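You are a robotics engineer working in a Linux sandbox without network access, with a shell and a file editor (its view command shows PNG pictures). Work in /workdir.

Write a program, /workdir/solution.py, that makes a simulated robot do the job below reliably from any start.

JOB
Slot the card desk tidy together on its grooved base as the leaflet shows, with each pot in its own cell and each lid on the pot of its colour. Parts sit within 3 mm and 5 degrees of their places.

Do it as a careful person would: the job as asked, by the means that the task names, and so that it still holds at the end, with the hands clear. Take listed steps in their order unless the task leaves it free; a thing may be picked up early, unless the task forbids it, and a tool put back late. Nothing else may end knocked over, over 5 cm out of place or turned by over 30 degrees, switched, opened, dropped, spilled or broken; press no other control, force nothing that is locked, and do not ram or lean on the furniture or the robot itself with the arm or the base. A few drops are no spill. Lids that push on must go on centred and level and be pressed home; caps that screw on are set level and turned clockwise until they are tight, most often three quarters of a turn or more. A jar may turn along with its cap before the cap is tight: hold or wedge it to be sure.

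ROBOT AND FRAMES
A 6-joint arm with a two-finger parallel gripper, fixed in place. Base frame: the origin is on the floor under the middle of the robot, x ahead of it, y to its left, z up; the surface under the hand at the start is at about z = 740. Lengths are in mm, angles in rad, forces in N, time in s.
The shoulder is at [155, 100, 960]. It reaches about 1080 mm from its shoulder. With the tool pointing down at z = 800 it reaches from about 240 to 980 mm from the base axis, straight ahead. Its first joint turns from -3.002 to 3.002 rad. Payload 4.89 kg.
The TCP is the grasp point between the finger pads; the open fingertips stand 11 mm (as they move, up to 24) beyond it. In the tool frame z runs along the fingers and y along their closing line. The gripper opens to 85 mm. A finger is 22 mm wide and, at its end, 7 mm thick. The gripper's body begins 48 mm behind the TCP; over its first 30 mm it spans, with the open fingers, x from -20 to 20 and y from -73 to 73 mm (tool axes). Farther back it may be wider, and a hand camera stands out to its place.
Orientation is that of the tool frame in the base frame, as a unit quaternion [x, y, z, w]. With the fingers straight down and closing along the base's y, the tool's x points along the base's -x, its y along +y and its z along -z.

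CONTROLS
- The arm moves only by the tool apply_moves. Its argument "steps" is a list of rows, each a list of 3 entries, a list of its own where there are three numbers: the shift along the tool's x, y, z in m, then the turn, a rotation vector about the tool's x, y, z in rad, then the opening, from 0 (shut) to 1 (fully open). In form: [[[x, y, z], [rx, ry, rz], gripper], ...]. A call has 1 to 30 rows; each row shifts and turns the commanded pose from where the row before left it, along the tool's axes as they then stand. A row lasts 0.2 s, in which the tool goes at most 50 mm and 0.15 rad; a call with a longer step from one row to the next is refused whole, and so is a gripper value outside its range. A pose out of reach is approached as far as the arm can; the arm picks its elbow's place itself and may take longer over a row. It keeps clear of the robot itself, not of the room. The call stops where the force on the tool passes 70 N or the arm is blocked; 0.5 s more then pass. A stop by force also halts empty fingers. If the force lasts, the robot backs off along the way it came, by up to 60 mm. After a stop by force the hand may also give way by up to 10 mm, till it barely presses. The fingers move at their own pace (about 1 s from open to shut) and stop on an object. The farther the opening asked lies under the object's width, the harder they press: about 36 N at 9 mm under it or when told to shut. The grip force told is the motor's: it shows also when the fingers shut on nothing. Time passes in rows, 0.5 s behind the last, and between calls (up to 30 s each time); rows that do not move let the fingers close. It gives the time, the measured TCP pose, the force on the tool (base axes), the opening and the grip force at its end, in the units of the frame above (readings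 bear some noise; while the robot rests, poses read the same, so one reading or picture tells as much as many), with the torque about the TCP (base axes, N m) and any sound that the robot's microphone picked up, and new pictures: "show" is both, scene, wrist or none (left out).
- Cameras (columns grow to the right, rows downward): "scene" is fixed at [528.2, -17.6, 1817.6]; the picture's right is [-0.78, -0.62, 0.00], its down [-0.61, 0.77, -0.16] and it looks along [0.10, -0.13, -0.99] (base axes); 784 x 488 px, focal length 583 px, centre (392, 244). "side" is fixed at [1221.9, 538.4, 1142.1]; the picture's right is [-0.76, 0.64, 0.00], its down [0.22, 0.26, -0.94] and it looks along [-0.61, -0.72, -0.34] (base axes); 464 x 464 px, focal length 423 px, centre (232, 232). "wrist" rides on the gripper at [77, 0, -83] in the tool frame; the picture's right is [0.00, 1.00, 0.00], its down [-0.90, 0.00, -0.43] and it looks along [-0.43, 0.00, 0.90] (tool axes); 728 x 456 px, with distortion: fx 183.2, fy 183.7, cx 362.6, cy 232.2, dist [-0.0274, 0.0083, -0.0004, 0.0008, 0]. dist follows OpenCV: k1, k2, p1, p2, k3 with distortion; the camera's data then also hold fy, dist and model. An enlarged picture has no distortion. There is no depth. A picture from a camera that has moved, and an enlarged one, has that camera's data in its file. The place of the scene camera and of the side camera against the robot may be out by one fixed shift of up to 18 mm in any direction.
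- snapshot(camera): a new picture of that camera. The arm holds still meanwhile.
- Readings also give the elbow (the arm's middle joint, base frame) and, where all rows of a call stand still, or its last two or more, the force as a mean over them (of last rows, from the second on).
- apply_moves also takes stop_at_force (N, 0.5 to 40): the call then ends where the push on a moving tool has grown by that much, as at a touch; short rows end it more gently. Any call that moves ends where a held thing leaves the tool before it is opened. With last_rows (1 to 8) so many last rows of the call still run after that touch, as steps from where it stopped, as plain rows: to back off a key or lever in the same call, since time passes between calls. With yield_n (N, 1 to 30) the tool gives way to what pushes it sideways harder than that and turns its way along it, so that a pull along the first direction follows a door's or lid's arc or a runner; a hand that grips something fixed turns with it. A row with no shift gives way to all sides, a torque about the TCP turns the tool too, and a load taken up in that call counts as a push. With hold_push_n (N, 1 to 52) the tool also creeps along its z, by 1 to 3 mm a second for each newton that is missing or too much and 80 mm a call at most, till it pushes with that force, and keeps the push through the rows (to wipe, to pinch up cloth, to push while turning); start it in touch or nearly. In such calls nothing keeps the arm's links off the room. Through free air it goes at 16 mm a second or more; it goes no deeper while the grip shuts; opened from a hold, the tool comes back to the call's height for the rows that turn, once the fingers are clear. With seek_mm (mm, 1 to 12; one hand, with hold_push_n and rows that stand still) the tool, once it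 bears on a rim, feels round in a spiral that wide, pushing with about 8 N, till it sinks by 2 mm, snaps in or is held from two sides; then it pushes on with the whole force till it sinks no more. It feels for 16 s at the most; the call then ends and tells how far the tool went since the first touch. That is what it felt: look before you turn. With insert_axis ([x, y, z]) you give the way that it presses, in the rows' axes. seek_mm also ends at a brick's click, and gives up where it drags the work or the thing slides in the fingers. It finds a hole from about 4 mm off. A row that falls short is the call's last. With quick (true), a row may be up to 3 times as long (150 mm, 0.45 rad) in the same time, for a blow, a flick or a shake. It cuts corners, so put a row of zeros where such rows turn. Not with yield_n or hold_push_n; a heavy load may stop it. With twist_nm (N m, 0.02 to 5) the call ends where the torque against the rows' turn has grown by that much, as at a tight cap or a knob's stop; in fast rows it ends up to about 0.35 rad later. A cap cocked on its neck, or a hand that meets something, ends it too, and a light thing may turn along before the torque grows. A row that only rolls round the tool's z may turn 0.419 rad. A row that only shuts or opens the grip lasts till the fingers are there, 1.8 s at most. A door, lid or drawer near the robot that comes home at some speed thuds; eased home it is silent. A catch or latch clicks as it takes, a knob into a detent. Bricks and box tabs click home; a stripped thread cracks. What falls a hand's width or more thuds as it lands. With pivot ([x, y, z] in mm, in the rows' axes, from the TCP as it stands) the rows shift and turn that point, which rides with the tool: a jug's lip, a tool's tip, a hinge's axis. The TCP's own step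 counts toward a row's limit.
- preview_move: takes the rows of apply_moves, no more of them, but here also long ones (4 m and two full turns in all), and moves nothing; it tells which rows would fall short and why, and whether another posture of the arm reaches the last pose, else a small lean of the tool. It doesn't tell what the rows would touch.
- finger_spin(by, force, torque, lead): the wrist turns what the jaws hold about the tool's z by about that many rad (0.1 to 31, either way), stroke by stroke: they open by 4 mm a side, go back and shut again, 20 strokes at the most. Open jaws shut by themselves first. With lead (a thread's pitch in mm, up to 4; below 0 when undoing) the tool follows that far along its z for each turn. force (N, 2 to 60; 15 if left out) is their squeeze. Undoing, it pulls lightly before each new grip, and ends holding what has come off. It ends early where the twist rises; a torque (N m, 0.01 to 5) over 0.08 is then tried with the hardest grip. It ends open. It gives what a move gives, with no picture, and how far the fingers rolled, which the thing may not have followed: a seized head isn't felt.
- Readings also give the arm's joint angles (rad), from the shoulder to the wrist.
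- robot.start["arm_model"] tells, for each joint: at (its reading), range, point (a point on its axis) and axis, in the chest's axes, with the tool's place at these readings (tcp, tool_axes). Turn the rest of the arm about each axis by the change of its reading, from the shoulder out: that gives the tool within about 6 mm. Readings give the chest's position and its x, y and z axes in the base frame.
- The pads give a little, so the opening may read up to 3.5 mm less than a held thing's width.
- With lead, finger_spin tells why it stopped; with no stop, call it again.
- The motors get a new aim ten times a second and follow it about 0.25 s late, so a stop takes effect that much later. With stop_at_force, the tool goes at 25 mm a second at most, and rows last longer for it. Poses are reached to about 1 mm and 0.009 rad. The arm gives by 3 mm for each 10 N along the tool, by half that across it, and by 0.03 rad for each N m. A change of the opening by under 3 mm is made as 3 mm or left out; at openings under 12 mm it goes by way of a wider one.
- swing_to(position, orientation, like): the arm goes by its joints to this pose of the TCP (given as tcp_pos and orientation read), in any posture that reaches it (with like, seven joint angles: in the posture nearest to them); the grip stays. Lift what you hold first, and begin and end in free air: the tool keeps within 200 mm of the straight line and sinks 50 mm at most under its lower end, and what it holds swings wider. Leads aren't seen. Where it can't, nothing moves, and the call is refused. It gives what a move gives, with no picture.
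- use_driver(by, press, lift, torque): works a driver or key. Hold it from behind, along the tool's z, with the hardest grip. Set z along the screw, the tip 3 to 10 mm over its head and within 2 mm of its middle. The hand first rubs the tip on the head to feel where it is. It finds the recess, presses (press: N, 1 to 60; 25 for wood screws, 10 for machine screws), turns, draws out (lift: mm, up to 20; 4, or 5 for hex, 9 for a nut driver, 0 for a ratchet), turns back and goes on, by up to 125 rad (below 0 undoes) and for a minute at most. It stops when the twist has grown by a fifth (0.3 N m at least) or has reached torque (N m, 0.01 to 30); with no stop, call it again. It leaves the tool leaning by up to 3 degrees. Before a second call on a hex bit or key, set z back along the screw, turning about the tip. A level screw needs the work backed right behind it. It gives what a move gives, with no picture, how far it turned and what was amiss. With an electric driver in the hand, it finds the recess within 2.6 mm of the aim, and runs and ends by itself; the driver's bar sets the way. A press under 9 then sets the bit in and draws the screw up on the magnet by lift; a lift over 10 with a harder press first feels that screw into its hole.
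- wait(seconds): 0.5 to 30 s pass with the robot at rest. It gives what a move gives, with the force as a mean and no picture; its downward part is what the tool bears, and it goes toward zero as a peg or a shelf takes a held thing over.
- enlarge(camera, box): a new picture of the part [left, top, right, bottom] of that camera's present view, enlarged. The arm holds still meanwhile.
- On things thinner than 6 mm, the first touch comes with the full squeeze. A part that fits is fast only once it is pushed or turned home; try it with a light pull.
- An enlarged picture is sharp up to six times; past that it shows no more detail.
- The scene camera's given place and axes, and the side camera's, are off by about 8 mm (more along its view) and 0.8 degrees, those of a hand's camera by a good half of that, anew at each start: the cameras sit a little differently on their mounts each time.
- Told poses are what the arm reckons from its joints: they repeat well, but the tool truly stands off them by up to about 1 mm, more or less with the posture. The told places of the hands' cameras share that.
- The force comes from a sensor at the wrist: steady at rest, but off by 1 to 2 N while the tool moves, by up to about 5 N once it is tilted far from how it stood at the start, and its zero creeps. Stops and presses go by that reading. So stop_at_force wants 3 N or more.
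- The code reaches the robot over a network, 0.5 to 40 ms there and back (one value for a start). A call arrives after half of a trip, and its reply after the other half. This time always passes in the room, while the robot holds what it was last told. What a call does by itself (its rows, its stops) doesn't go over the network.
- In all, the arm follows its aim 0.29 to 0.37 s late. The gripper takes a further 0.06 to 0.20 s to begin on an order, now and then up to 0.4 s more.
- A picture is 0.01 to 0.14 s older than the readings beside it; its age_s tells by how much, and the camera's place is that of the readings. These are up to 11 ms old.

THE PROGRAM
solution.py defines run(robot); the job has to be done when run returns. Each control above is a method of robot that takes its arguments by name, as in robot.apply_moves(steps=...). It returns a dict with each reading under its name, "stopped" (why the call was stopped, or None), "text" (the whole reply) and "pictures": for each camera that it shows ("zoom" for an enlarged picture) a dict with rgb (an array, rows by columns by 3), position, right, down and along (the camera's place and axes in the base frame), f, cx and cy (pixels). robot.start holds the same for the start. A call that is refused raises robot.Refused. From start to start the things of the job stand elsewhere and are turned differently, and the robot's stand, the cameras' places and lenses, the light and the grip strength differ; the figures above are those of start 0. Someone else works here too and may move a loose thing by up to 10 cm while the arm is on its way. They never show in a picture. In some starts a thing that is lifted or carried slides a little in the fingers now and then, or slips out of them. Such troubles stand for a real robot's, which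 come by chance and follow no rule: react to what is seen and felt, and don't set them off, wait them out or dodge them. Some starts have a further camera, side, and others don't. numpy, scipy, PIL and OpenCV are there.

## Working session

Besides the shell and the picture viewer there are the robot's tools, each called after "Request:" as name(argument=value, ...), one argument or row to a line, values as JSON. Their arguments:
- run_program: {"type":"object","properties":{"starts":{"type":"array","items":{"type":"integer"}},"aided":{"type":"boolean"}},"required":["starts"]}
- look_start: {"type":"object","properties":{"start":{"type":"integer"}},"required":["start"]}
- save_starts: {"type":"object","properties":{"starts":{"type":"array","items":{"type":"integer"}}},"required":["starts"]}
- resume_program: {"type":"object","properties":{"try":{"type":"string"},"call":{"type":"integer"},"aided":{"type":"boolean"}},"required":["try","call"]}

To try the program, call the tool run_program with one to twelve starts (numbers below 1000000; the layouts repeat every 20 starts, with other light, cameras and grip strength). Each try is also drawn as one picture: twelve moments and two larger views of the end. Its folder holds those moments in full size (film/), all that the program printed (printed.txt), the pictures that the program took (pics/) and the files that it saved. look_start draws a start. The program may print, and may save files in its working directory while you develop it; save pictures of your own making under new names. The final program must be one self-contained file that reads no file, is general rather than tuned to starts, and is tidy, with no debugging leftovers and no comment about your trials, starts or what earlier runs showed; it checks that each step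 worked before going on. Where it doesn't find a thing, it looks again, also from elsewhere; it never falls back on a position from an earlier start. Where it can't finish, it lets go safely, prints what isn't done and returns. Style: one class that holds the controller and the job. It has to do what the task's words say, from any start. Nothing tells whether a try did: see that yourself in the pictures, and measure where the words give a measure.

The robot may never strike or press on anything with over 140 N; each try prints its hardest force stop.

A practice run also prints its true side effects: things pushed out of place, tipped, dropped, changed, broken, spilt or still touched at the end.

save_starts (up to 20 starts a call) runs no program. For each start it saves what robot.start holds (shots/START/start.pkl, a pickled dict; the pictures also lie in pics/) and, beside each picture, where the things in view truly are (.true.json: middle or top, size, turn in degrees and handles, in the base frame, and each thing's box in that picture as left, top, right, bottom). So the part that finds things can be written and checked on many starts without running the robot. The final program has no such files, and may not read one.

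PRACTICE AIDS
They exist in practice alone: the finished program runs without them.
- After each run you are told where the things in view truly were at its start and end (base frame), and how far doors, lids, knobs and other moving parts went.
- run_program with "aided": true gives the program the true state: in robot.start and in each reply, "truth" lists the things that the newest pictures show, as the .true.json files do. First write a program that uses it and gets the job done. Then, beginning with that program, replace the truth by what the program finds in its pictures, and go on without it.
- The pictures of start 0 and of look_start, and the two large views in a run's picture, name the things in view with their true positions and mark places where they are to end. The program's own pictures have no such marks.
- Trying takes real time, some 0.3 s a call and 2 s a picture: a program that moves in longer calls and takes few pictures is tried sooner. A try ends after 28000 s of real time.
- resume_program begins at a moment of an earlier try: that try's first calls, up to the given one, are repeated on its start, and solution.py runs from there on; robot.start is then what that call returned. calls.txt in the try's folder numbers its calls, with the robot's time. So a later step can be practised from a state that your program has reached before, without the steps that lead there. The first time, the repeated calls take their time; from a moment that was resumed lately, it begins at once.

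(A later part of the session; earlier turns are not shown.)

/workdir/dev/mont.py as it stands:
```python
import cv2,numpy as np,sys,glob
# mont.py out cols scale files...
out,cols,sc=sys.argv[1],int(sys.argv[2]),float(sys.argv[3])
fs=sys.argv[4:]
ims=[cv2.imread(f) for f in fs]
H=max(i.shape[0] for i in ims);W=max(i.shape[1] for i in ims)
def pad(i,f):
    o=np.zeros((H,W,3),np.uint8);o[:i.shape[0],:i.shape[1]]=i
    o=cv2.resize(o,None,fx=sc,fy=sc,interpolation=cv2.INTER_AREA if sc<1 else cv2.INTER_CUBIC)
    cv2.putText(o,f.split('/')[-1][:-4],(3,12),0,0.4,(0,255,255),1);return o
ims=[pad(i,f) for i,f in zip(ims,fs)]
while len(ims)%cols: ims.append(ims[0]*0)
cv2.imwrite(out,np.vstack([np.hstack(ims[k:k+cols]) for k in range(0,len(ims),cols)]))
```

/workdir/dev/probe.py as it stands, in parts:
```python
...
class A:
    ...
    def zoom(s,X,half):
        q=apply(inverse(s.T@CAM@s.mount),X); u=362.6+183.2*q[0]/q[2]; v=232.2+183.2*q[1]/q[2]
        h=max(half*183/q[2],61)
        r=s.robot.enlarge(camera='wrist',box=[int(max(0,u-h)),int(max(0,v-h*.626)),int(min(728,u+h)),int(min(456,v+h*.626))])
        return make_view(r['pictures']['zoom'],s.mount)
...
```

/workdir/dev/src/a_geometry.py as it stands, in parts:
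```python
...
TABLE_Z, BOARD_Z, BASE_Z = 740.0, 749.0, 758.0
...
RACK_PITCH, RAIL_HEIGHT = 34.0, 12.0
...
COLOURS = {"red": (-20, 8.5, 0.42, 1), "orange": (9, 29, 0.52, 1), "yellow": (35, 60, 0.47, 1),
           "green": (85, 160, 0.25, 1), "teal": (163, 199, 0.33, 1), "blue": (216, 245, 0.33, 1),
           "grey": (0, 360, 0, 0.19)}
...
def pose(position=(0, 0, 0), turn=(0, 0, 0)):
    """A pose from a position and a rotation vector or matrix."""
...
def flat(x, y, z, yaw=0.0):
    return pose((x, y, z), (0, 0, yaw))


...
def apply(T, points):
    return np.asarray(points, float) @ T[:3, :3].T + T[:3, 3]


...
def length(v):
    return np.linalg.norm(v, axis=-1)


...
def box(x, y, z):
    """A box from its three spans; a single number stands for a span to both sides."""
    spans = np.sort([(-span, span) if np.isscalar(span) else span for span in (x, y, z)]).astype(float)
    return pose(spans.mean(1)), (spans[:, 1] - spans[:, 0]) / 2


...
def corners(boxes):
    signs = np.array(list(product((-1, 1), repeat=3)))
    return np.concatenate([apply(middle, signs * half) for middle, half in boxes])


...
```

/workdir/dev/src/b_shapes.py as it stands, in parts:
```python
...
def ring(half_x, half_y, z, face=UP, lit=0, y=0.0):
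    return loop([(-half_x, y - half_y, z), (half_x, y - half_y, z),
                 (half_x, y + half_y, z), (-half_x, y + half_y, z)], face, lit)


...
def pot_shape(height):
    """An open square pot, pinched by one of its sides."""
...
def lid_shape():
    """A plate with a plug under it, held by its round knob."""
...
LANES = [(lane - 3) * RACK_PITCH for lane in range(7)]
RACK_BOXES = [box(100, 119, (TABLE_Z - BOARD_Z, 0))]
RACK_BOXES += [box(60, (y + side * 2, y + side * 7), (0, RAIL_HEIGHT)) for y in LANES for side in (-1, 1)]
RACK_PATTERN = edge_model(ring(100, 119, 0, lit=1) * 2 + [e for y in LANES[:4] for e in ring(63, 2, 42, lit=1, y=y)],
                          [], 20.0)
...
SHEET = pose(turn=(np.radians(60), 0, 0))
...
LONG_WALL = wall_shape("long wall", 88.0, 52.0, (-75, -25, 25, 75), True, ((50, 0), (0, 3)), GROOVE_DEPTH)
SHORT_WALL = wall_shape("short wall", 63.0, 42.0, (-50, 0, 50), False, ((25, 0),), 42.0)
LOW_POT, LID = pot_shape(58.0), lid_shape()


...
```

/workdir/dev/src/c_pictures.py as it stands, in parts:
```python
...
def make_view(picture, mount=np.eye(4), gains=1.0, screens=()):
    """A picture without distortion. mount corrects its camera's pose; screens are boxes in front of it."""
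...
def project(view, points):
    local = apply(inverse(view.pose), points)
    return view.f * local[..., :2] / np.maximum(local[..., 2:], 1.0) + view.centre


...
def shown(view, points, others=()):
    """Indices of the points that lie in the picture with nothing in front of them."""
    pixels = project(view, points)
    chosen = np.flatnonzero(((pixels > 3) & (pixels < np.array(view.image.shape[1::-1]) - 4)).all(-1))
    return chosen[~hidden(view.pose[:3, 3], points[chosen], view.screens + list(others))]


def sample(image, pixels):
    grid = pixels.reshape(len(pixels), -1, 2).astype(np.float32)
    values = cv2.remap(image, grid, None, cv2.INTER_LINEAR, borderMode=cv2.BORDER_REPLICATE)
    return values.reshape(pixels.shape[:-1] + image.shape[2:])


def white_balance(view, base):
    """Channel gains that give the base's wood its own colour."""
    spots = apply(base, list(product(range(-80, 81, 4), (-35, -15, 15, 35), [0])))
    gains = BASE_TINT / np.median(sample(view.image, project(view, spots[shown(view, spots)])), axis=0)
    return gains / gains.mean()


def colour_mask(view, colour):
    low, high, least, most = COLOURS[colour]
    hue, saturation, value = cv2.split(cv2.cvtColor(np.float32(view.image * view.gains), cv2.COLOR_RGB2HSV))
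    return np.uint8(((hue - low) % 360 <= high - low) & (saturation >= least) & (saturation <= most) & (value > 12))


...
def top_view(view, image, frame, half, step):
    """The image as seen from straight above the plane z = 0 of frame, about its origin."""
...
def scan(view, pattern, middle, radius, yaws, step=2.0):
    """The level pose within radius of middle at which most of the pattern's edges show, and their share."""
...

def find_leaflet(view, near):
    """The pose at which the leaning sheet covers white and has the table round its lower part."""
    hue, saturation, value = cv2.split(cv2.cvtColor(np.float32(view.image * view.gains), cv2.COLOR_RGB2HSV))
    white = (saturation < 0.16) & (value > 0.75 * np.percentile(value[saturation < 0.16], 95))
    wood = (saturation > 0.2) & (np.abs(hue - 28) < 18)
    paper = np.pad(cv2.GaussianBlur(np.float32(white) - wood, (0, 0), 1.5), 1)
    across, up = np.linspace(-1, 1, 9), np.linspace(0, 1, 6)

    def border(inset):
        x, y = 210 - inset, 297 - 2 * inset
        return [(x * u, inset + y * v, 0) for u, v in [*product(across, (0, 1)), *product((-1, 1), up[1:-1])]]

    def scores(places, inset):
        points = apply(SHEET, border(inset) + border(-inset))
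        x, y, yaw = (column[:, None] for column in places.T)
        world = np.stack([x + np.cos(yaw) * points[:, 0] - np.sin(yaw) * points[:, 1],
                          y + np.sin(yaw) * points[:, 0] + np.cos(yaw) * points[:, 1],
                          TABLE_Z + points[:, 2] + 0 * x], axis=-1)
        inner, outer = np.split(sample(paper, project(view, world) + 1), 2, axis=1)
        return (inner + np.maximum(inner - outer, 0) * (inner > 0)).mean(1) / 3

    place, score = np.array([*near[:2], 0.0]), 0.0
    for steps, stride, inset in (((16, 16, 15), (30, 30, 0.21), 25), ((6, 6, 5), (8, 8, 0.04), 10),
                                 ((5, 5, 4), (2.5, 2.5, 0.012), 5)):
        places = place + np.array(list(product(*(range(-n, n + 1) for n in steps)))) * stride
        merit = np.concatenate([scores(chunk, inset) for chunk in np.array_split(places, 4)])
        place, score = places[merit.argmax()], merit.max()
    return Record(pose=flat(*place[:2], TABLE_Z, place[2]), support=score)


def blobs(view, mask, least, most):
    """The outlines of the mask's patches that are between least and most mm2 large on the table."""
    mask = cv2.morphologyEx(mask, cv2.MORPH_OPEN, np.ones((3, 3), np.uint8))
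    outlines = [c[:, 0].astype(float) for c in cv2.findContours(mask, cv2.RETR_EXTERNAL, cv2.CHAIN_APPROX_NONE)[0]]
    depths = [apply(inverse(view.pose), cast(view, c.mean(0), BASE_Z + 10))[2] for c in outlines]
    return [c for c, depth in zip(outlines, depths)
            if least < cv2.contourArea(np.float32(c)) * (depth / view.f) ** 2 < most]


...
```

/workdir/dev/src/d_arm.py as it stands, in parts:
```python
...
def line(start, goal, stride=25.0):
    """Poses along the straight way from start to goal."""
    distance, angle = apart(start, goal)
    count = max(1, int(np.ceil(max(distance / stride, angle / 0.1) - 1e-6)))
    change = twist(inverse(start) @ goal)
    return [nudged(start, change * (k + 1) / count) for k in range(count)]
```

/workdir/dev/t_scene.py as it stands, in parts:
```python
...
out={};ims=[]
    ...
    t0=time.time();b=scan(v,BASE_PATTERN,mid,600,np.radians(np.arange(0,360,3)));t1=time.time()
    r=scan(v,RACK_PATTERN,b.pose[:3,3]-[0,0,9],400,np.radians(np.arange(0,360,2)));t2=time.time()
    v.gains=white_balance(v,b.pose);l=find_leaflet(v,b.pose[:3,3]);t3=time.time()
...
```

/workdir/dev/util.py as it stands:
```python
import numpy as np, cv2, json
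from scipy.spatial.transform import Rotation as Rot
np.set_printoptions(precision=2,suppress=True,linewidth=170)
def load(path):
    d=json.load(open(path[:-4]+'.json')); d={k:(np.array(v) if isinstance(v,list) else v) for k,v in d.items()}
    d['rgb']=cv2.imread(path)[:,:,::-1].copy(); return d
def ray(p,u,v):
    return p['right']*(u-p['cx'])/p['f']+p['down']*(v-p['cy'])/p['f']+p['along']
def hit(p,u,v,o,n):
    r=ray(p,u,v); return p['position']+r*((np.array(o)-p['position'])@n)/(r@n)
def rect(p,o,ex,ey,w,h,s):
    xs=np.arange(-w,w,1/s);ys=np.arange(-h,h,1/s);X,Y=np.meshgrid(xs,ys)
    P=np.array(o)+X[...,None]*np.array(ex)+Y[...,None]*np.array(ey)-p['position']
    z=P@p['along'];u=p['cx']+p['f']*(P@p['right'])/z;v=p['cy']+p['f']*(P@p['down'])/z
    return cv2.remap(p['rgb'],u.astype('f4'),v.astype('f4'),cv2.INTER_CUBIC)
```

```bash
    er=(r.pose[:2,3]-np.mean([x['centre'] for x in w],0)[:2],round(np.degrees(wrap(heading(r.pose)-np.radians(w[0]['yaw']))),1)) if w else None
    L=inverse(b.pose)@l.pose
    arm=measure_arm(st);T=pose(st['tcp_pos'],Rotation.from_quat(st['orientation']).as_matrix());P=posture(arm,T[None])
    print(s,'base %.2f'%b.support,*eb,'rack %.2f'%r.support,*er,'leaf %.2f'%l.support,L[:2,3],np.degrees(heading(L)).round(),'%.1f %.1f %.1f'%(t1-t0,t2-t1,t3-t2),'roll',round(P.roll[0]-st['joint angles'][6],3),P.links[0,-1]-st['elbow'],flush=True)
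    out[s]=(b,r,l)
pickle.dump(out,open(f'dev/coarse{sys.argv[1]}.pkl','wb'))
E
(python3 dev/t_scene.py 0 20 > /tmp/a.txt 2>&1 &  python3 dev/t_scene.py 20 40 > /tmp/b.txt 2>&1; wait); cat /tmp/a.txt /tmp/b.txt | sed 's/  */ /g'
```

```text
0 base 0.78 [ 9.3 18.4] 2.0 rack 0.66 [ 9.2 19.3] 1.0 leaf 0.41 [606.7 -88.2] -98.0 1.1 1.8 0.1 roll 0.0 [-4.5 -4.9 -0.1]
1 base 0.88 [-8.3 12.4] 1.0 rack 0.67 [-8.3 14.4] 0.0 leaf 0.66 [-18.3 186.8] -4.0 1.1 1.8 0.1 roll -0.0 [-4. -5.5 0.1]
2 base 0.78 [-1.5 -6.7] 0.0 rack 0.59 [-1.9 -7.8] -1.0 leaf 0.60 [ 15.2 230.9] 4.0 1.2 1.8 0.1 roll -0.0 [ 0.8 -7.1 -0.4]
3 base 0.85 [ 0.1 20. ] -0.0 rack 0.77 [ 3.6 21.1] -0.0 leaf 0.51 [607.6 127.8] -88.0 1.3 2.0 0.1 roll -0.001 [-3.9 -5.6 0.4]
4 base 0.96 [ -3.4 -20.3] -1.0 rack 0.62 [ -3.4 -21.3] 0.0 leaf 0.48 [-40.8 242.3] 8.0 1.2 1.9 0.1 roll -0.0 [ 4.6 -5.7 -0.4]
5 base 0.65 [-3.6 6.3] 2.0 rack 0.69 [-1.9 11.4] 1.0 leaf 0.51 [-26. 239.4] 4.0 1.3 2.0 0.1 roll 0.002 [-4.2 -6.1 0. ]
6 base 0.81 [ 17.1 -15.2] -2.0 rack 0.65 [ 21.4 -13.1] -1.0 leaf 0.47 [602.6 -40.8] -94.0 1.3 2.0 0.1 roll -0.001 [ 1.3 -6.9 -0.3]
7 base 0.96 [5. 6.9] -1.0 rack 0.64 [9.3 6.4] -2.0 leaf 0.53 [ 18.9 218.9] 5.0 1.3 1.9 0.1 roll -0.0 [-6.3 -1.7 0.2]
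8 base 0.80 [-1.5 2.4] 1.0 rack 0.80 [0.1 6.8] 0.0 leaf 0.45 [-38.5 221.7] 6.0 1.3 1.9 0.1 roll -0.001 [-1.7 -6.8 -0.4]
9 base 0.93 [15.9 -8.1] -1.0 rack 0.74 [19.7 -7.1] -1.0 leaf 0.45 [-145.8 -214.3] 171.0 1.3 2.0 0.1 roll -0.0 [-7. 0.3 -0.2]
10 base 0.90 [-13.3 -4.4] -1.0 rack 0.60 [-9.7 -9.4] -2.0 leaf 0.44 [ 13.8 371. ] 159.0 1.3 2.1 0.1 roll -0.001 [-6.6 -2.6 -0.2]
11 base 0.92 [-6.2 -9.1] -0.0 rack 0.70 [-8. -7.4] 0.0 leaf 0.66 [ 12.8 209.8] -10.0 1.3 2.0 0.1 roll -0.001 [-4.5 -5.4 -0.1]
12 base 0.72 [ 3.3 -18.7] -1.0 rack 0.59 [-65.2 58.3] -180.0 leaf 0.51 [-10.5 232.1] -15.0 1.3 2.1 0.1 roll -0.002 [-5.3 -4.5 -0.1]
13 base 0.67 [ 5. 20.2] 1.0 rack 0.59 [ 8.5 24.2] -1.0 leaf 0.55 [ 22.6 260.9] 3.0 1.3 2.1 0.1 roll -0.0 [-0.4 -6.5 0.3]
14 base 0.80 [ 8.1 -5.6] -1.0 rack 0.62 [-64.4 69.8] -180.0 leaf 0.53 [-16.4 213.4] 10.0 1.3 2.1 0.1 roll -0.0 [-3.4 -5.7 -0.2]
15 base 0.79 [9.8 4.7] 1.0 rack 0.59 [13.8 10.7] 1.0 leaf 0.50 [-18.7 235.1] 3.0 1.3 2.0 0.1 roll -0.0 [-4.2 -5.3 -0.4]
16 base 0.98 [17.3 8.1] -1.0 rack 0.64 [-41.6 89. ] -180.0 leaf 0.47 [-23.8 217.6] 15.0 1.3 2.1 0.2 roll 0.001 [ 1. -7.2 -0. ]
17 base 0.74 [20.8 -3.5] -1.0 rack 0.64 [23.5 0.2] 1.0 leaf 0.50 [ 30.7 225.4] 6.0 1.3 2.1 0.1 roll -0.0 [-6.7 -0.3 -0.4]
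18 base 0.84 [-23.9 -0.8] 0.0 rack 0.54 [-18.9 -5.4] -180.0 leaf 0.55 [ 32.5 244.7] 0.0 1.3 2.0 0.1 roll 0.0 [-5.7 -3.4 -0.2]
19 base 0.80 [6.1 4.2] -1.0 rack 0.62 [9. 8.1] 0.0 leaf 0.54 [ 7.4 262. ] -8.0 1.4 1.8 0.1 roll -0.0 [-3.2 -6.7 -0.1]
20 base 0.86 [-19. -6.3] -1.0 rack 0.60 [-17.3 -12.7] 179.0 leaf 0.69 [ 35.2 199.6] -11.0 1.2 1.7 0.1 roll 0.001 [-6.1 -3.2 0. ]
21 base 0.81 [25. -1.2] 1.0 rack 0.65 [25. -1.2] 0.0 leaf 0.42 [-18.1 192.3] -5.0 1.2 1.7 0.1 roll -0.0 [-2.2 -6.7 -0. ]
22 base 0.88 [ 2.5 -18.4] 0.0 rack 0.57 [ 3.7 -15.5] -1.0 leaf 0.54 [ 17.3 244.3] 4.0 1.3 2.0 0.1 roll -0.001 [ 2.2 -6.3 0.2]
23 base 0.80 [-2. -3.] -0.0 rack 0.58 [0.3 2.3] -0.0 leaf 0.50 [ 19.4 224.8] 6.0 1.3 2.0 0.1 roll 0.0 [-6.5 -2.6 0.2]
24 base 0.82 [-21.1 -4. ] -1.0 rack 0.74 [-25.1 -3. ] 0.0 leaf 0.63 [-41.7 239.6] 9.0 1.3 2.1 0.1 roll 0.001 [-3.4 -6.6 -0.1]
25 base 0.69 [7. 7.8] 2.0 rack 0.60 [ 7.6 10. ] -1.0 leaf 0.46 [-19. 247.2] 4.0 1.3 1.9 0.1 roll 0.0 [-6.3 -3.6 0.2]
26 base 0.50 [13.8 9.2] -2.0 rack 0.61 [22.1 15.6] -1.0 leaf 0.50 [ 10.2 227.8] -11.0 1.2 1.9 0.1 roll -0.001 [-2.3 -6.9 -0.1]
27 base 0.73 [ 5.5 -14.7] -1.0 rack 0.57 [10.5 -9.9] -0.0 leaf 0.37 [ 9.8 368.8] -175.0 1.3 1.9 0.1 roll -0.001 [-7. -0.3 -0.6]
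28 base 0.69 [15.1 0.4] -2.0 rack 0.56 [21.2 3.9] 0.0 leaf 0.45 [619.8 75.8] -84.0 1.3 1.9 0.1 roll -0.001 [ 0.8 -6.9 0.2]
29 base 0.35 [215.8 -2.8] -7.0 rack 0.66 [-10.1 -11. ] 1.0 leaf -0.02 [ 292.3 -250.1] -47.0 1.3 1.9 0.1 roll 0.001 [-6.9 -2.8 0.1]
30 base 0.76 [13.9 8. ] -1.0 rack 0.53 [17.4 7.8] 0.0 leaf 0.49 [588.5 -46.1] -94.0 1.3 1.9 0.1 roll -0.0 [-0.1 -7.3 0. ]
31 base 0.87 [ 4.7 12.6] -0.0 rack 0.72 [ 5.7 13.9] 0.0 leaf 0.57 [ 12.8 209.8] -10.0 1.3 1.9 0.1 roll -0.001 [-6.1 -4.2 -0.1]
32 base 0.65 [-7.3 -8.5] -1.0 rack 0.55 [-4.9 -1.8] 0.0 leaf 0.47 [621.3 -54.2] -93.0 1.3 2.0 0.1 roll -0.001 [-1.2 -7.4 0.1]
33 base 0.76 [-15.5 12.5] 1.0 rack 0.70 [-13.2 11.8] -1.0 leaf 0.55 [ 21.2 248.2] 4.0 1.3 1.9 0.1 roll 0.002 [-1.6 -6.7 -0.2]
34 base 0.89 [17. 4.3] -1.0 rack 0.57 [-55.5 76.9] -180.0 leaf 0.56 [-13.7 211.2] 9.0 1.3 2.0 0.1 roll -0.0 [-1.5 -6.8 0.5]
35 base 0.64 [11.9 -3.6] 1.0 rack 0.66 [12.8 -0.2] 1.0 leaf 0.56 [-11.7 242.2] 2.0 1.2 1.9 0.1 roll 0.001 [ 1.9 -6.4 0.2]
36 base 0.76 [ 11.2 -18.1] -1.0 rack 0.59 [ 10.5 -21.2] -0.0 leaf 0.68 [-25.5 215.1] 15.0 1.3 2.1 0.1 roll 0.001 [-6.5 -3.3 -0.1]
37 base 0.77 [-4.7 0.3] -1.0 rack 0.61 [-74.2 76. ] -179.0 leaf 0.52 [ 26.8 232.2] 7.0 1.3 2.1 0.1 roll -0.001 [-2.2 -6.6 -0.3]
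38 base 0.73 [ 8.5 -12.2] 0.0 rack 0.46 [12.4 -5.1] -0.0 leaf 0.49 [ 20.9 252.8] 1.0 1.3 2.0 0.1 roll -0.001 [-1.9 -6.4 -0.4]
39 base 0.92 [-14.2 -1.5] -1.0 rack 0.61 [-12.6 -4.8] -180.0 leaf 0.45 [ 30.8 390. ] 164.0 1.3 2.1 0.1 roll 0.001 [-7.2 -1.7 -0.4]
```

```bash
cd /workdir; cat > /tmp/t.py <<'E'
import sys,glob;sys.path.insert(0,'dev/src');sys.path.insert(0,'dev')
from d_arm import *
from util import load
R=flat(722.2,-493.4,749,np.pi);mount=pose((-1.6,-2.05,-11.3),np.radians([.15,.05,-.22]))
ims=[]
for f in sorted(glob.glob('runs/00[34]_start1/pics/*zoom.png')):
    p=load(f);v=make_view(p,mount)
    if v.told[2,3]>1250 or length(v.told[:2,3]-R[:2,3])>330: continue
    n=len(shown(v,apply(R,corners(RACK_BOXES[:1]))))
    if n<2: continue
    im=np.nan_to_num(top_view(v,v.image,R,280,.5)).astype('u1').copy()
    for x in (-100,100): cv2.line(im,(280+2*x,0),(280+2*x,30),(0,255,0));cv2.line(im,(280+2*x,270),(280+2*x,290),(0,255,0))
    for y in (-119,119): cv2.line(im,(0,280+2*y),(110,280+2*y),(0,255,0));cv2.line(im,(450,280+2*y),(560,280+2*y),(0,255,0))
    print(f,n,v.told[:3,3]);ims.append(im)
cv2.imwrite('pics/a.png',np.hstack(ims[:3])[:,:,::-1])
E
python3 /tmp/t.py
```

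```text
runs/003_start1/pics/033_zoom.png 4 [ 721.1 -166.1  897.6]
runs/003_start1/pics/034_zoom.png 4 [ 721.1 -166.1  897.6]
runs/003_start1/pics/038_zoom.png 4 [ 722.2 -416.9  956.1]
runs/003_start1/pics/039_zoom.png 2 [ 722.2 -416.9  956.1]
runs/003_start1/pics/042_zoom.png 4 [ 536.3 -501.3  952.4]
runs/004_start1/pics/215_zoom.png 8 [ 523.3 -399.7 1082.7]
runs/004_start1/pics/221_zoom.png 8 [ 523.3 -399.7 1082.7]
runs/004_start1/pics/226_zoom.png 8 [ 523.3 -399.7 1082.7]
runs/004_start1/pics/230_zoom.png 8 [ 523.3 -399.7 1082.7]
```

View /workdir/pics/a.png

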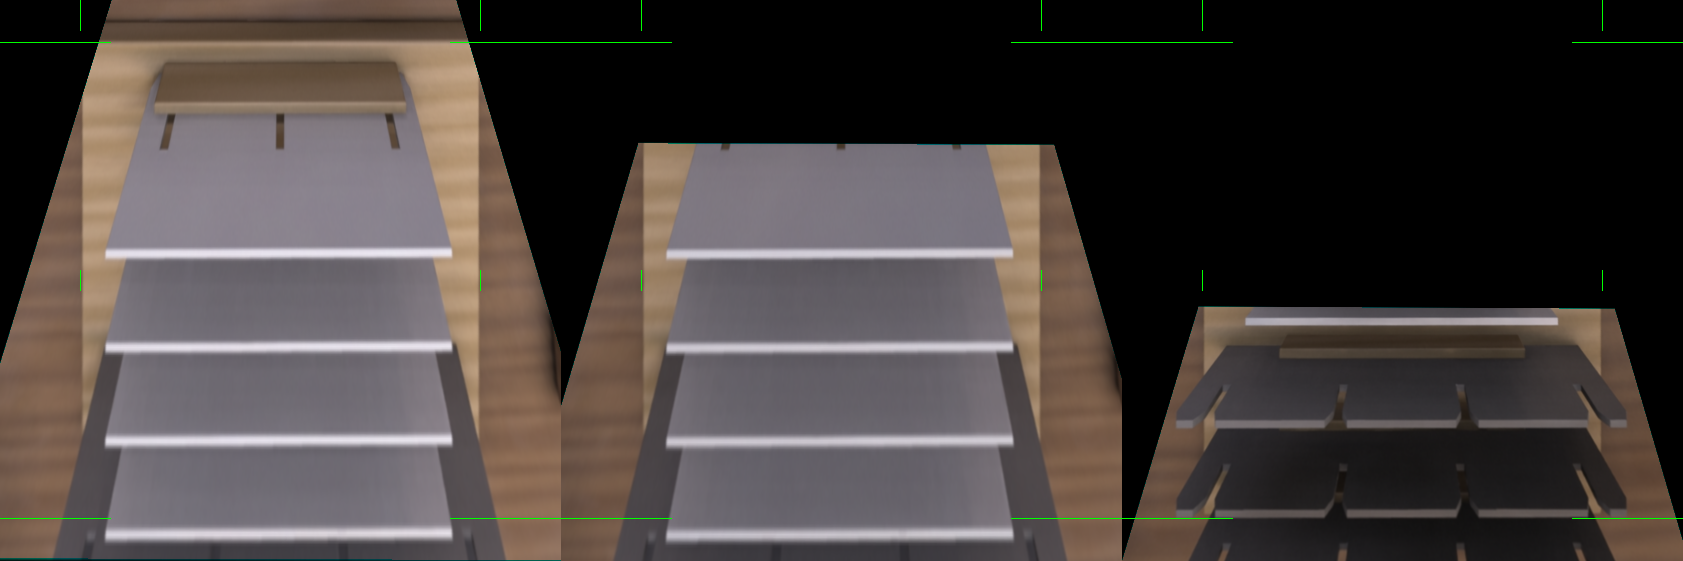

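```bash
cd /workdir; python3 - <<'E'
import re
p='dev/src/c_pictures.py';s=open(p).read()
a=s.index('def find_leaflet');b=s.index('def blobs')
s=s[:a]+'''def find_rack(view, near):
    """The rack, found by its board and its white walls and turned so that all its walls are grey."""
    found = scan(view, RACK_PATTERN, np.array([*near[:2], BOARD_Z]), 450, np.radians(np.arange(0, 360, 2)))
    walls = np.concatenate([form.body + (0, y, 0) for form, y in zip(RACKED, LANES)])
    options = [found.pose @ flat(0, k * RACK_PITCH, 0, yaw) for k in range(-3, 4) for yaw in (0, np.pi)]
    saturation = hsv(view)[1]
    found.pose = min(options, key=lambda T: sample(saturation, project(view, apply(T, walls))).mean())
    return found


def find_leaflet(view, near):
    """The pose at which the leaning sheet covers print, has a white margin and ends against the table."""
    hue, saturation, value = hsv(view)
    white = (saturation < 0.16) & (value > 0.6 * np.percentile(value[saturation < 0.16], 95))
    wood = (saturation > 0.2) & (np.abs(hue - 28) < 18)
    paper = np.pad(cv2.GaussianBlur(np.float32(white) - wood, (0, 0), 1.2), 1)
    dense = cv2.blur(np.float32(white), (21, 21))
    ink = np.pad(np.clip(np.minimum(dense, 1 - dense) * 6, 0, 1), 1)
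    across, up = np.linspace(-1, 1, 9), np.linspace(0, 1, 6)
    rim = np.array([*product(across, (0, 1)), *product((-1, 1), up[1:-1])])
    panels = [(x, y, 0) for x in (-150, -50, 50, 150) for y in (70, 190)]

    def read(image, places, points):
        x, y, z = apply(SHEET, points).T
        cos, sin = np.cos(places[:, 2:]), np.sin(places[:, 2:])
        world = [places[:, :1] + cos * x - sin * y, places[:, 1:2] + sin * x + cos * y, TABLE_Z + z + 0 * cos]
        return sample(image, project(view, np.stack(world, axis=-1)) + 1)

    def merits(places, inset):
        inner, outer = (read(paper, places, np.insert(rim * (210 - d, 297 - 2 * d) + (0, d), 2, 0, axis=1))
                        for d in (inset, -inset))
        return (np.minimum(inner - outer, 2 * inner).mean(1) + read(ink, places, panels).mean(1)) / 3

    place, score = np.array([*near[:2], 0.0]), 0.0
    for steps, stride, inset in (((18, 18, 20), (25, 25, 0.155), 18), ((7, 7, 5), (6, 6, 0.035), 8),
                                 ((5, 5, 4), (2.5, 2.5, 0.012), 5)):
        places = place + np.array(list(product(*(range(-n, n + 1) for n in steps)))) * stride
        merit = np.concatenate([merits(chunk, inset) for chunk in np.array_split(places, 4)])
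        place, score = places[merit.argmax()], merit.max()
    return Record(pose=flat(*place[:2], TABLE_Z, place[2]), support=score)


'''+s[b:]
s=s.replace('''def colour_mask(view, colour):
    low, high, least, most = COLOURS[colour]
    hue, saturation, value = cv2.split(cv2.cvtColor(np.float32(view.image * view.gains), cv2.COLOR_RGB2HSV))
''','''def hsv(view):
    return cv2.split(cv2.cvtColor(np.float32(view.image * view.gains), cv2.COLOR_RGB2HSV))


def colour_mask(view, colour):
    low, high, least, most = COLOURS[colour]
    hue, saturation, value = hsv(view)
''')
open(p,'w').write(s)
p='dev/src/b_shapes.py';s=open(p).read()
s=s.replace("box(100, 119,","box(99, 119.5,").replace("box(60, (y","box(58, (y").replace("ring(100, 119, 0, lit=1) * 2","ring(99, 119, 0, lit=1)")
s=s.replace("LOW_POT, LID = pot_shape(58.0), lid_shape()","LOW_POT, LID = pot_shape(58.0), lid_shape()\nRACKED = [SHORT_WALL] * 4 + [LONG_WALL] * 3")
open(p,'w').write(s)
p='dev/t_scene.py';s=open(p).read()
s=s.replace("r=scan(v,RACK_PATTERN,b.pose[:3,3]-[0,0,9],400,np.radians(np.arange(0,360,2)))","v.gains=white_balance(v,b.pose);r=find_rack(v,b.pose[:3,3])").replace(",'roll',round(P.roll[0]-st['joint angles'][6],3),P.links[0,-1]-st['elbow']","")
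s=s.replace("    out[s]=(b,r,l)","""    out[s]=(b,r,l)
    im=v.image.astype('u1').copy()
    cv2.polylines(im,[project(v,apply(l.pose@SHEET,[(-210,0,0),(210,0,0),(210,297,0),(-210,297,0)])).astype('i4')],1,(0,255,0),2)
    cv2.polylines(im,[project(v,apply(r.pose,[(-99,119,0),(-99,-119,0),(99,-119,0),(99,119,0)])).astype('i4')],0,(255,0,255),2)
    cv2.imwrite(f'/tmp/s{s:02d}.png',im[:,:,::-1])""")
open(p,'w').write(s)
E
(python3 dev/t_scene.py 0 20 > /tmp/a.txt 2>&1 &  python3 dev/t_scene.py 20 40 > /tmp/b.txt 2>&1; wait); cat /tmp/a.txt /tmp/b.txt | sed 's/  */ /g' | sed 's/base.*rack/rack/' | cut -c1-70;  python3 dev/mont.py pics/a.png 7 0.33 /tmp/s??.png
```

```text
0 rack 0.74 [ 9.2 19.3] 1.0 leaf 0.49 [ 45.7 198.2] -12.0 1.3 2.2 0.2
1 rack 0.72 [-8.3 14.4] 0.0 leaf 0.65 [-15.9 188.9] -3.0 1.3 2.2 0.3
2 rack 0.63 [-3.3 -6.3] -1.0 leaf 0.64 [ 21.2 229.8] 6.0 1.2 2.1 0.2
3 rack 0.78 [ 3.6 21.1] -0.0 leaf 0.60 [ 19.9 220.9] 5.0 1.3 2.1 0.2
4 rack 0.67 [ -3.4 -21.3] 0.0 leaf 0.58 [-39. 241.2] 8.0 1.3 2.1 0.2
5 rack 0.71 [-0.4 12.7] 1.0 leaf 0.56 [-38.3 237.7] 5.0 1.3 2.2 0.2
6 rack 0.69 [ 21.4 -13.1] -1.0 leaf 0.47 [ 5.4 218.2] -7.0 1.3 2.2 0.2
7 rack 0.67 [8.4 7.6] -0.0 leaf 0.54 [ 18.8 217.5] 5.0 1.3 2.2 0.2
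8 rack 0.82 [0.1 6.8] 0.0 leaf 0.52 [-27.7 230.8] 5.0 1.2 2.1 0.2
9 rack 0.78 [19.7 -7.1] -1.0 leaf 0.60 [ 36.3 190.7] -5.0 1.2 2.0 0.2
10 rack 0.69 [-9.7 -9.4] -2.0 leaf 0.55 [-39.8 227.3] -19.0 1.3 2.1 0.
11 rack 0.77 [-8. -7.4] 0.0 leaf 0.68 [ 15.9 209.1] -9.0 1.3 2.2 0.2
12 rack 0.65 [ 5.7 -15. ] 0.0 leaf 0.51 [-13.4 230.1] -15.0 1.3 2.1 0.
13 rack 0.61 [ 8.5 24.2] -1.0 leaf 0.61 [ 21.2 260.9] 2.0 1.3 2.0 0.2
14 rack 0.70 [ 9. -1.] 0.0 leaf 0.58 [-14.1 215.4] 11.0 1.3 2.1 0.2
15 rack 0.63 [13.8 10.7] 1.0 leaf 0.50 [-16.3 233.3] 3.0 1.3 2.1 0.2
16 rack 0.73 [21.1 8.6] -0.0 leaf 0.49 [-23.7 216.9] 14.0 1.2 2.0 0.3
17 rack 0.69 [23.5 0.2] 1.0 leaf 0.56 [ 33.9 224.5] 6.0 1.2 2.0 0.2
18 rack 0.61 [-19.7 -1. ] 0.0 leaf 0.53 [ 31.1 243.2] 0.0 1.2 2.0 0.2
19 rack 0.69 [9. 8.1] 0.0 leaf 0.53 [ 8.5 260.9] -8.0 1.2 2.1 0.3
20 rack 0.64 [-18.7 -11.3] -1.0 leaf 0.71 [ 38.8 200. ] -10.0 1.3 2.3 
21 rack 0.72 [25. -1.2] 0.0 leaf 0.50 [-15.8 186.4] -2.0 1.4 2.0 0.2
22 rack 0.62 [ 3.7 -15.5] -1.0 leaf 0.56 [ 13.4 246.1] 4.0 1.2 2.0 0.3
23 rack 0.64 [0.3 2.3] -0.0 leaf 0.52 [ 20.2 223.4] 6.0 1.2 2.1 0.2
24 rack 0.79 [-25.1 -5. ] 0.0 leaf 0.62 [-40.5 240.9] 10.0 1.2 2.2 0.2
25 rack 0.66 [ 7.6 10. ] -1.0 leaf 0.49 [-31.8 228.5] 4.0 1.3 2.2 0.2
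26 rack 0.65 [22.1 15.6] -1.0 leaf 0.52 [ 14.3 224.8] -9.0 1.3 2.2 0.3
27 rack 0.61 [ 9.2 -8.4] -0.0 leaf 0.56 [ 25.2 224.6] 6.0 1.3 2.2 0.2
28 rack 0.61 [21.2 3.9] 0.0 leaf 0.53 [-54.6 239.2] 7.0 1.2 2.2 0.2
29 rack 0.69 [-10.1 -11. ] 1.0 leaf 0.05 [ 272.4 -257.6] -57.0 1.3 2.2
30 rack 0.60 [17.4 7.8] 0.0 leaf 0.55 [-46.1 234.3] -18.0 1.3 2.2 0.2
31 rack 0.73 [ 5.7 13.9] 0.0 leaf 0.60 [ 12.1 206. ] -10.0 1.2 2.1 0.2
32 rack 0.63 [-4.9 -1.8] 0.0 leaf 0.54 [-17.6 231. ] -15.0 1.2 2.1 0.2
33 rack 0.70 [-13.2 11.8] -1.0 leaf 0.58 [ 12.4 252.1] 3.0 1.3 2.0 0.2
34 rack 0.62 [17.9 6.1] 0.0 leaf 0.56 [-11. 209.7] 9.0 1.2 2.1 0.2
35 rack 0.68 [12.8 -0.2] 1.0 leaf 0.58 [ -8.1 242.9] 2.0 1.2 2.0 0.2
36 rack 0.64 [ 10.5 -21.2] -0.0 leaf 0.74 [-24.8 213.4] 14.0 1.2 2.0 0
37 rack 0.69 [-3.4 2.6] 1.0 leaf 0.54 [ 31.1 230.3] 8.0 1.2 2.1 0.2
38 rack 0.54 [12.4 -5.1] -0.0 leaf 0.52 [ 17.7 251.7] 2.0 1.2 2.1 0.2
39 rack 0.70 [-15.5 -2.1] 0.0 leaf 0.58 [ -0. 256.] -8.0 1.3 2.2 0.2
```

View /workdir/pics/a.png

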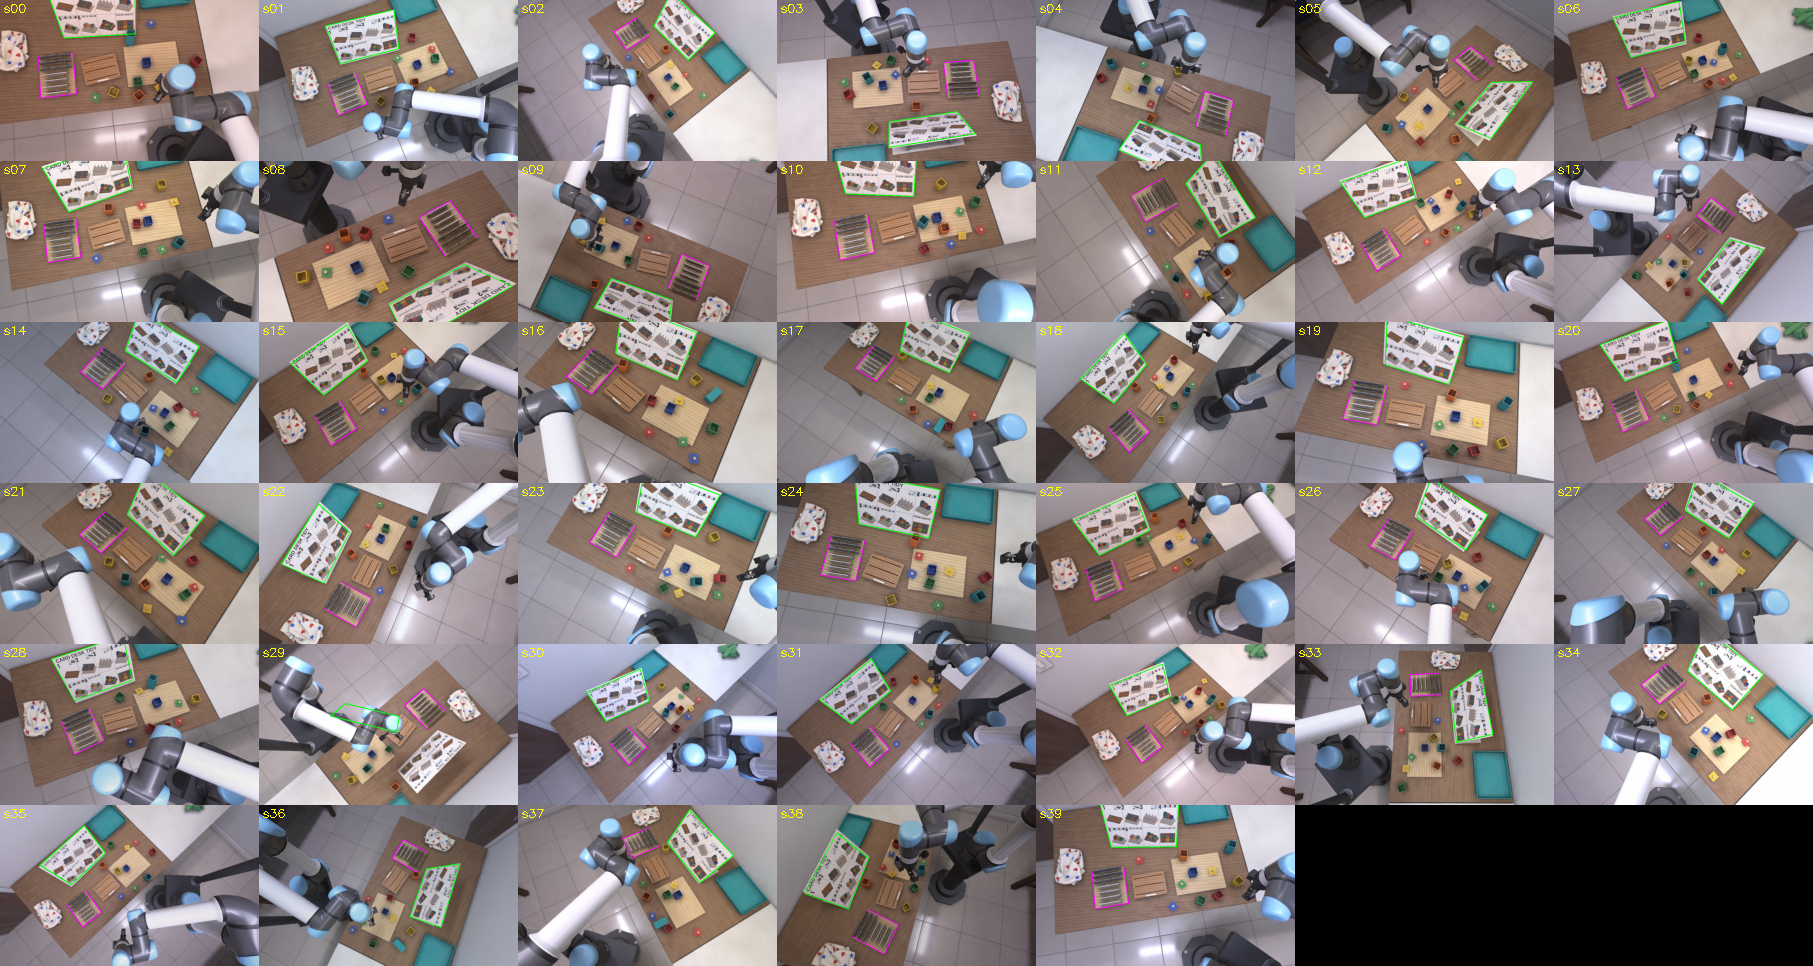

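```bash
cd /workdir; cat > /tmp/t.py <<'E'
import sys,time,pickle,json;sys.path.insert(0,'dev/src')
from d_arm import *
np.set_printoptions(precision=1,suppress=True,linewidth=170)
C={**pickle.load(open('dev/coarse0.pkl','rb')),**pickle.load(open('dev/coarse20.pkl','rb'))}
for s in (1,2,3,4,5,6,7,8,10,13,16,19):
    st=pickle.load(open(f'shots/{s}/start.pkl','rb'));v=make_view(st['pictures']['scene']);B=C[s][0].pose;v.gains=white_balance(v,B)
    h,sa,va=hsv(v);m=np.float32((h>33)&(h<50)&(sa>.18)&(sa<.4))
    t=np.nan_to_num(top_view(v,m,B@flat(290,0,-9),280,1))>.5
    t=cv2.morphologyEx(np.uint8(t),cv2.MORPH_OPEN,np.ones((7,7)))
    c=max(cv2.findContours(t,0,1)[0],key=cv2.contourArea);print(s,np.array(cv2.minAreaRect(c)[0])-280+[290,0],np.array(cv2.minAreaRect(c)[1]),round(cv2.minAreaRect(c)[2]))
E
python3 /tmp/t.py
```

```text
1 [303.9  15.3] [310.6 239.3] 3
2 [285.5  11.2] [240.2 310.1] 88
3 [292.6  18.6] [313.4 244.9] 2
4 [288.2 100.5] [315.4 244.9] 12
5 [296.9  53.5] [316.8 246.7] 3
6 [287.2 -10.9] [243.  311.3] 87
7 [295.3  -1.1] [241.3 309.6] 86
8 [299.   42.2] [314.3 242.4] 3
10 [277. -21.] [235.9 307.6] 86
13 [307.5  37.5] [257. 325.] 90
16 [297.4  96. ] [311.6 241.4] 11
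19 [311.  24.] [242. 312.] 90
```

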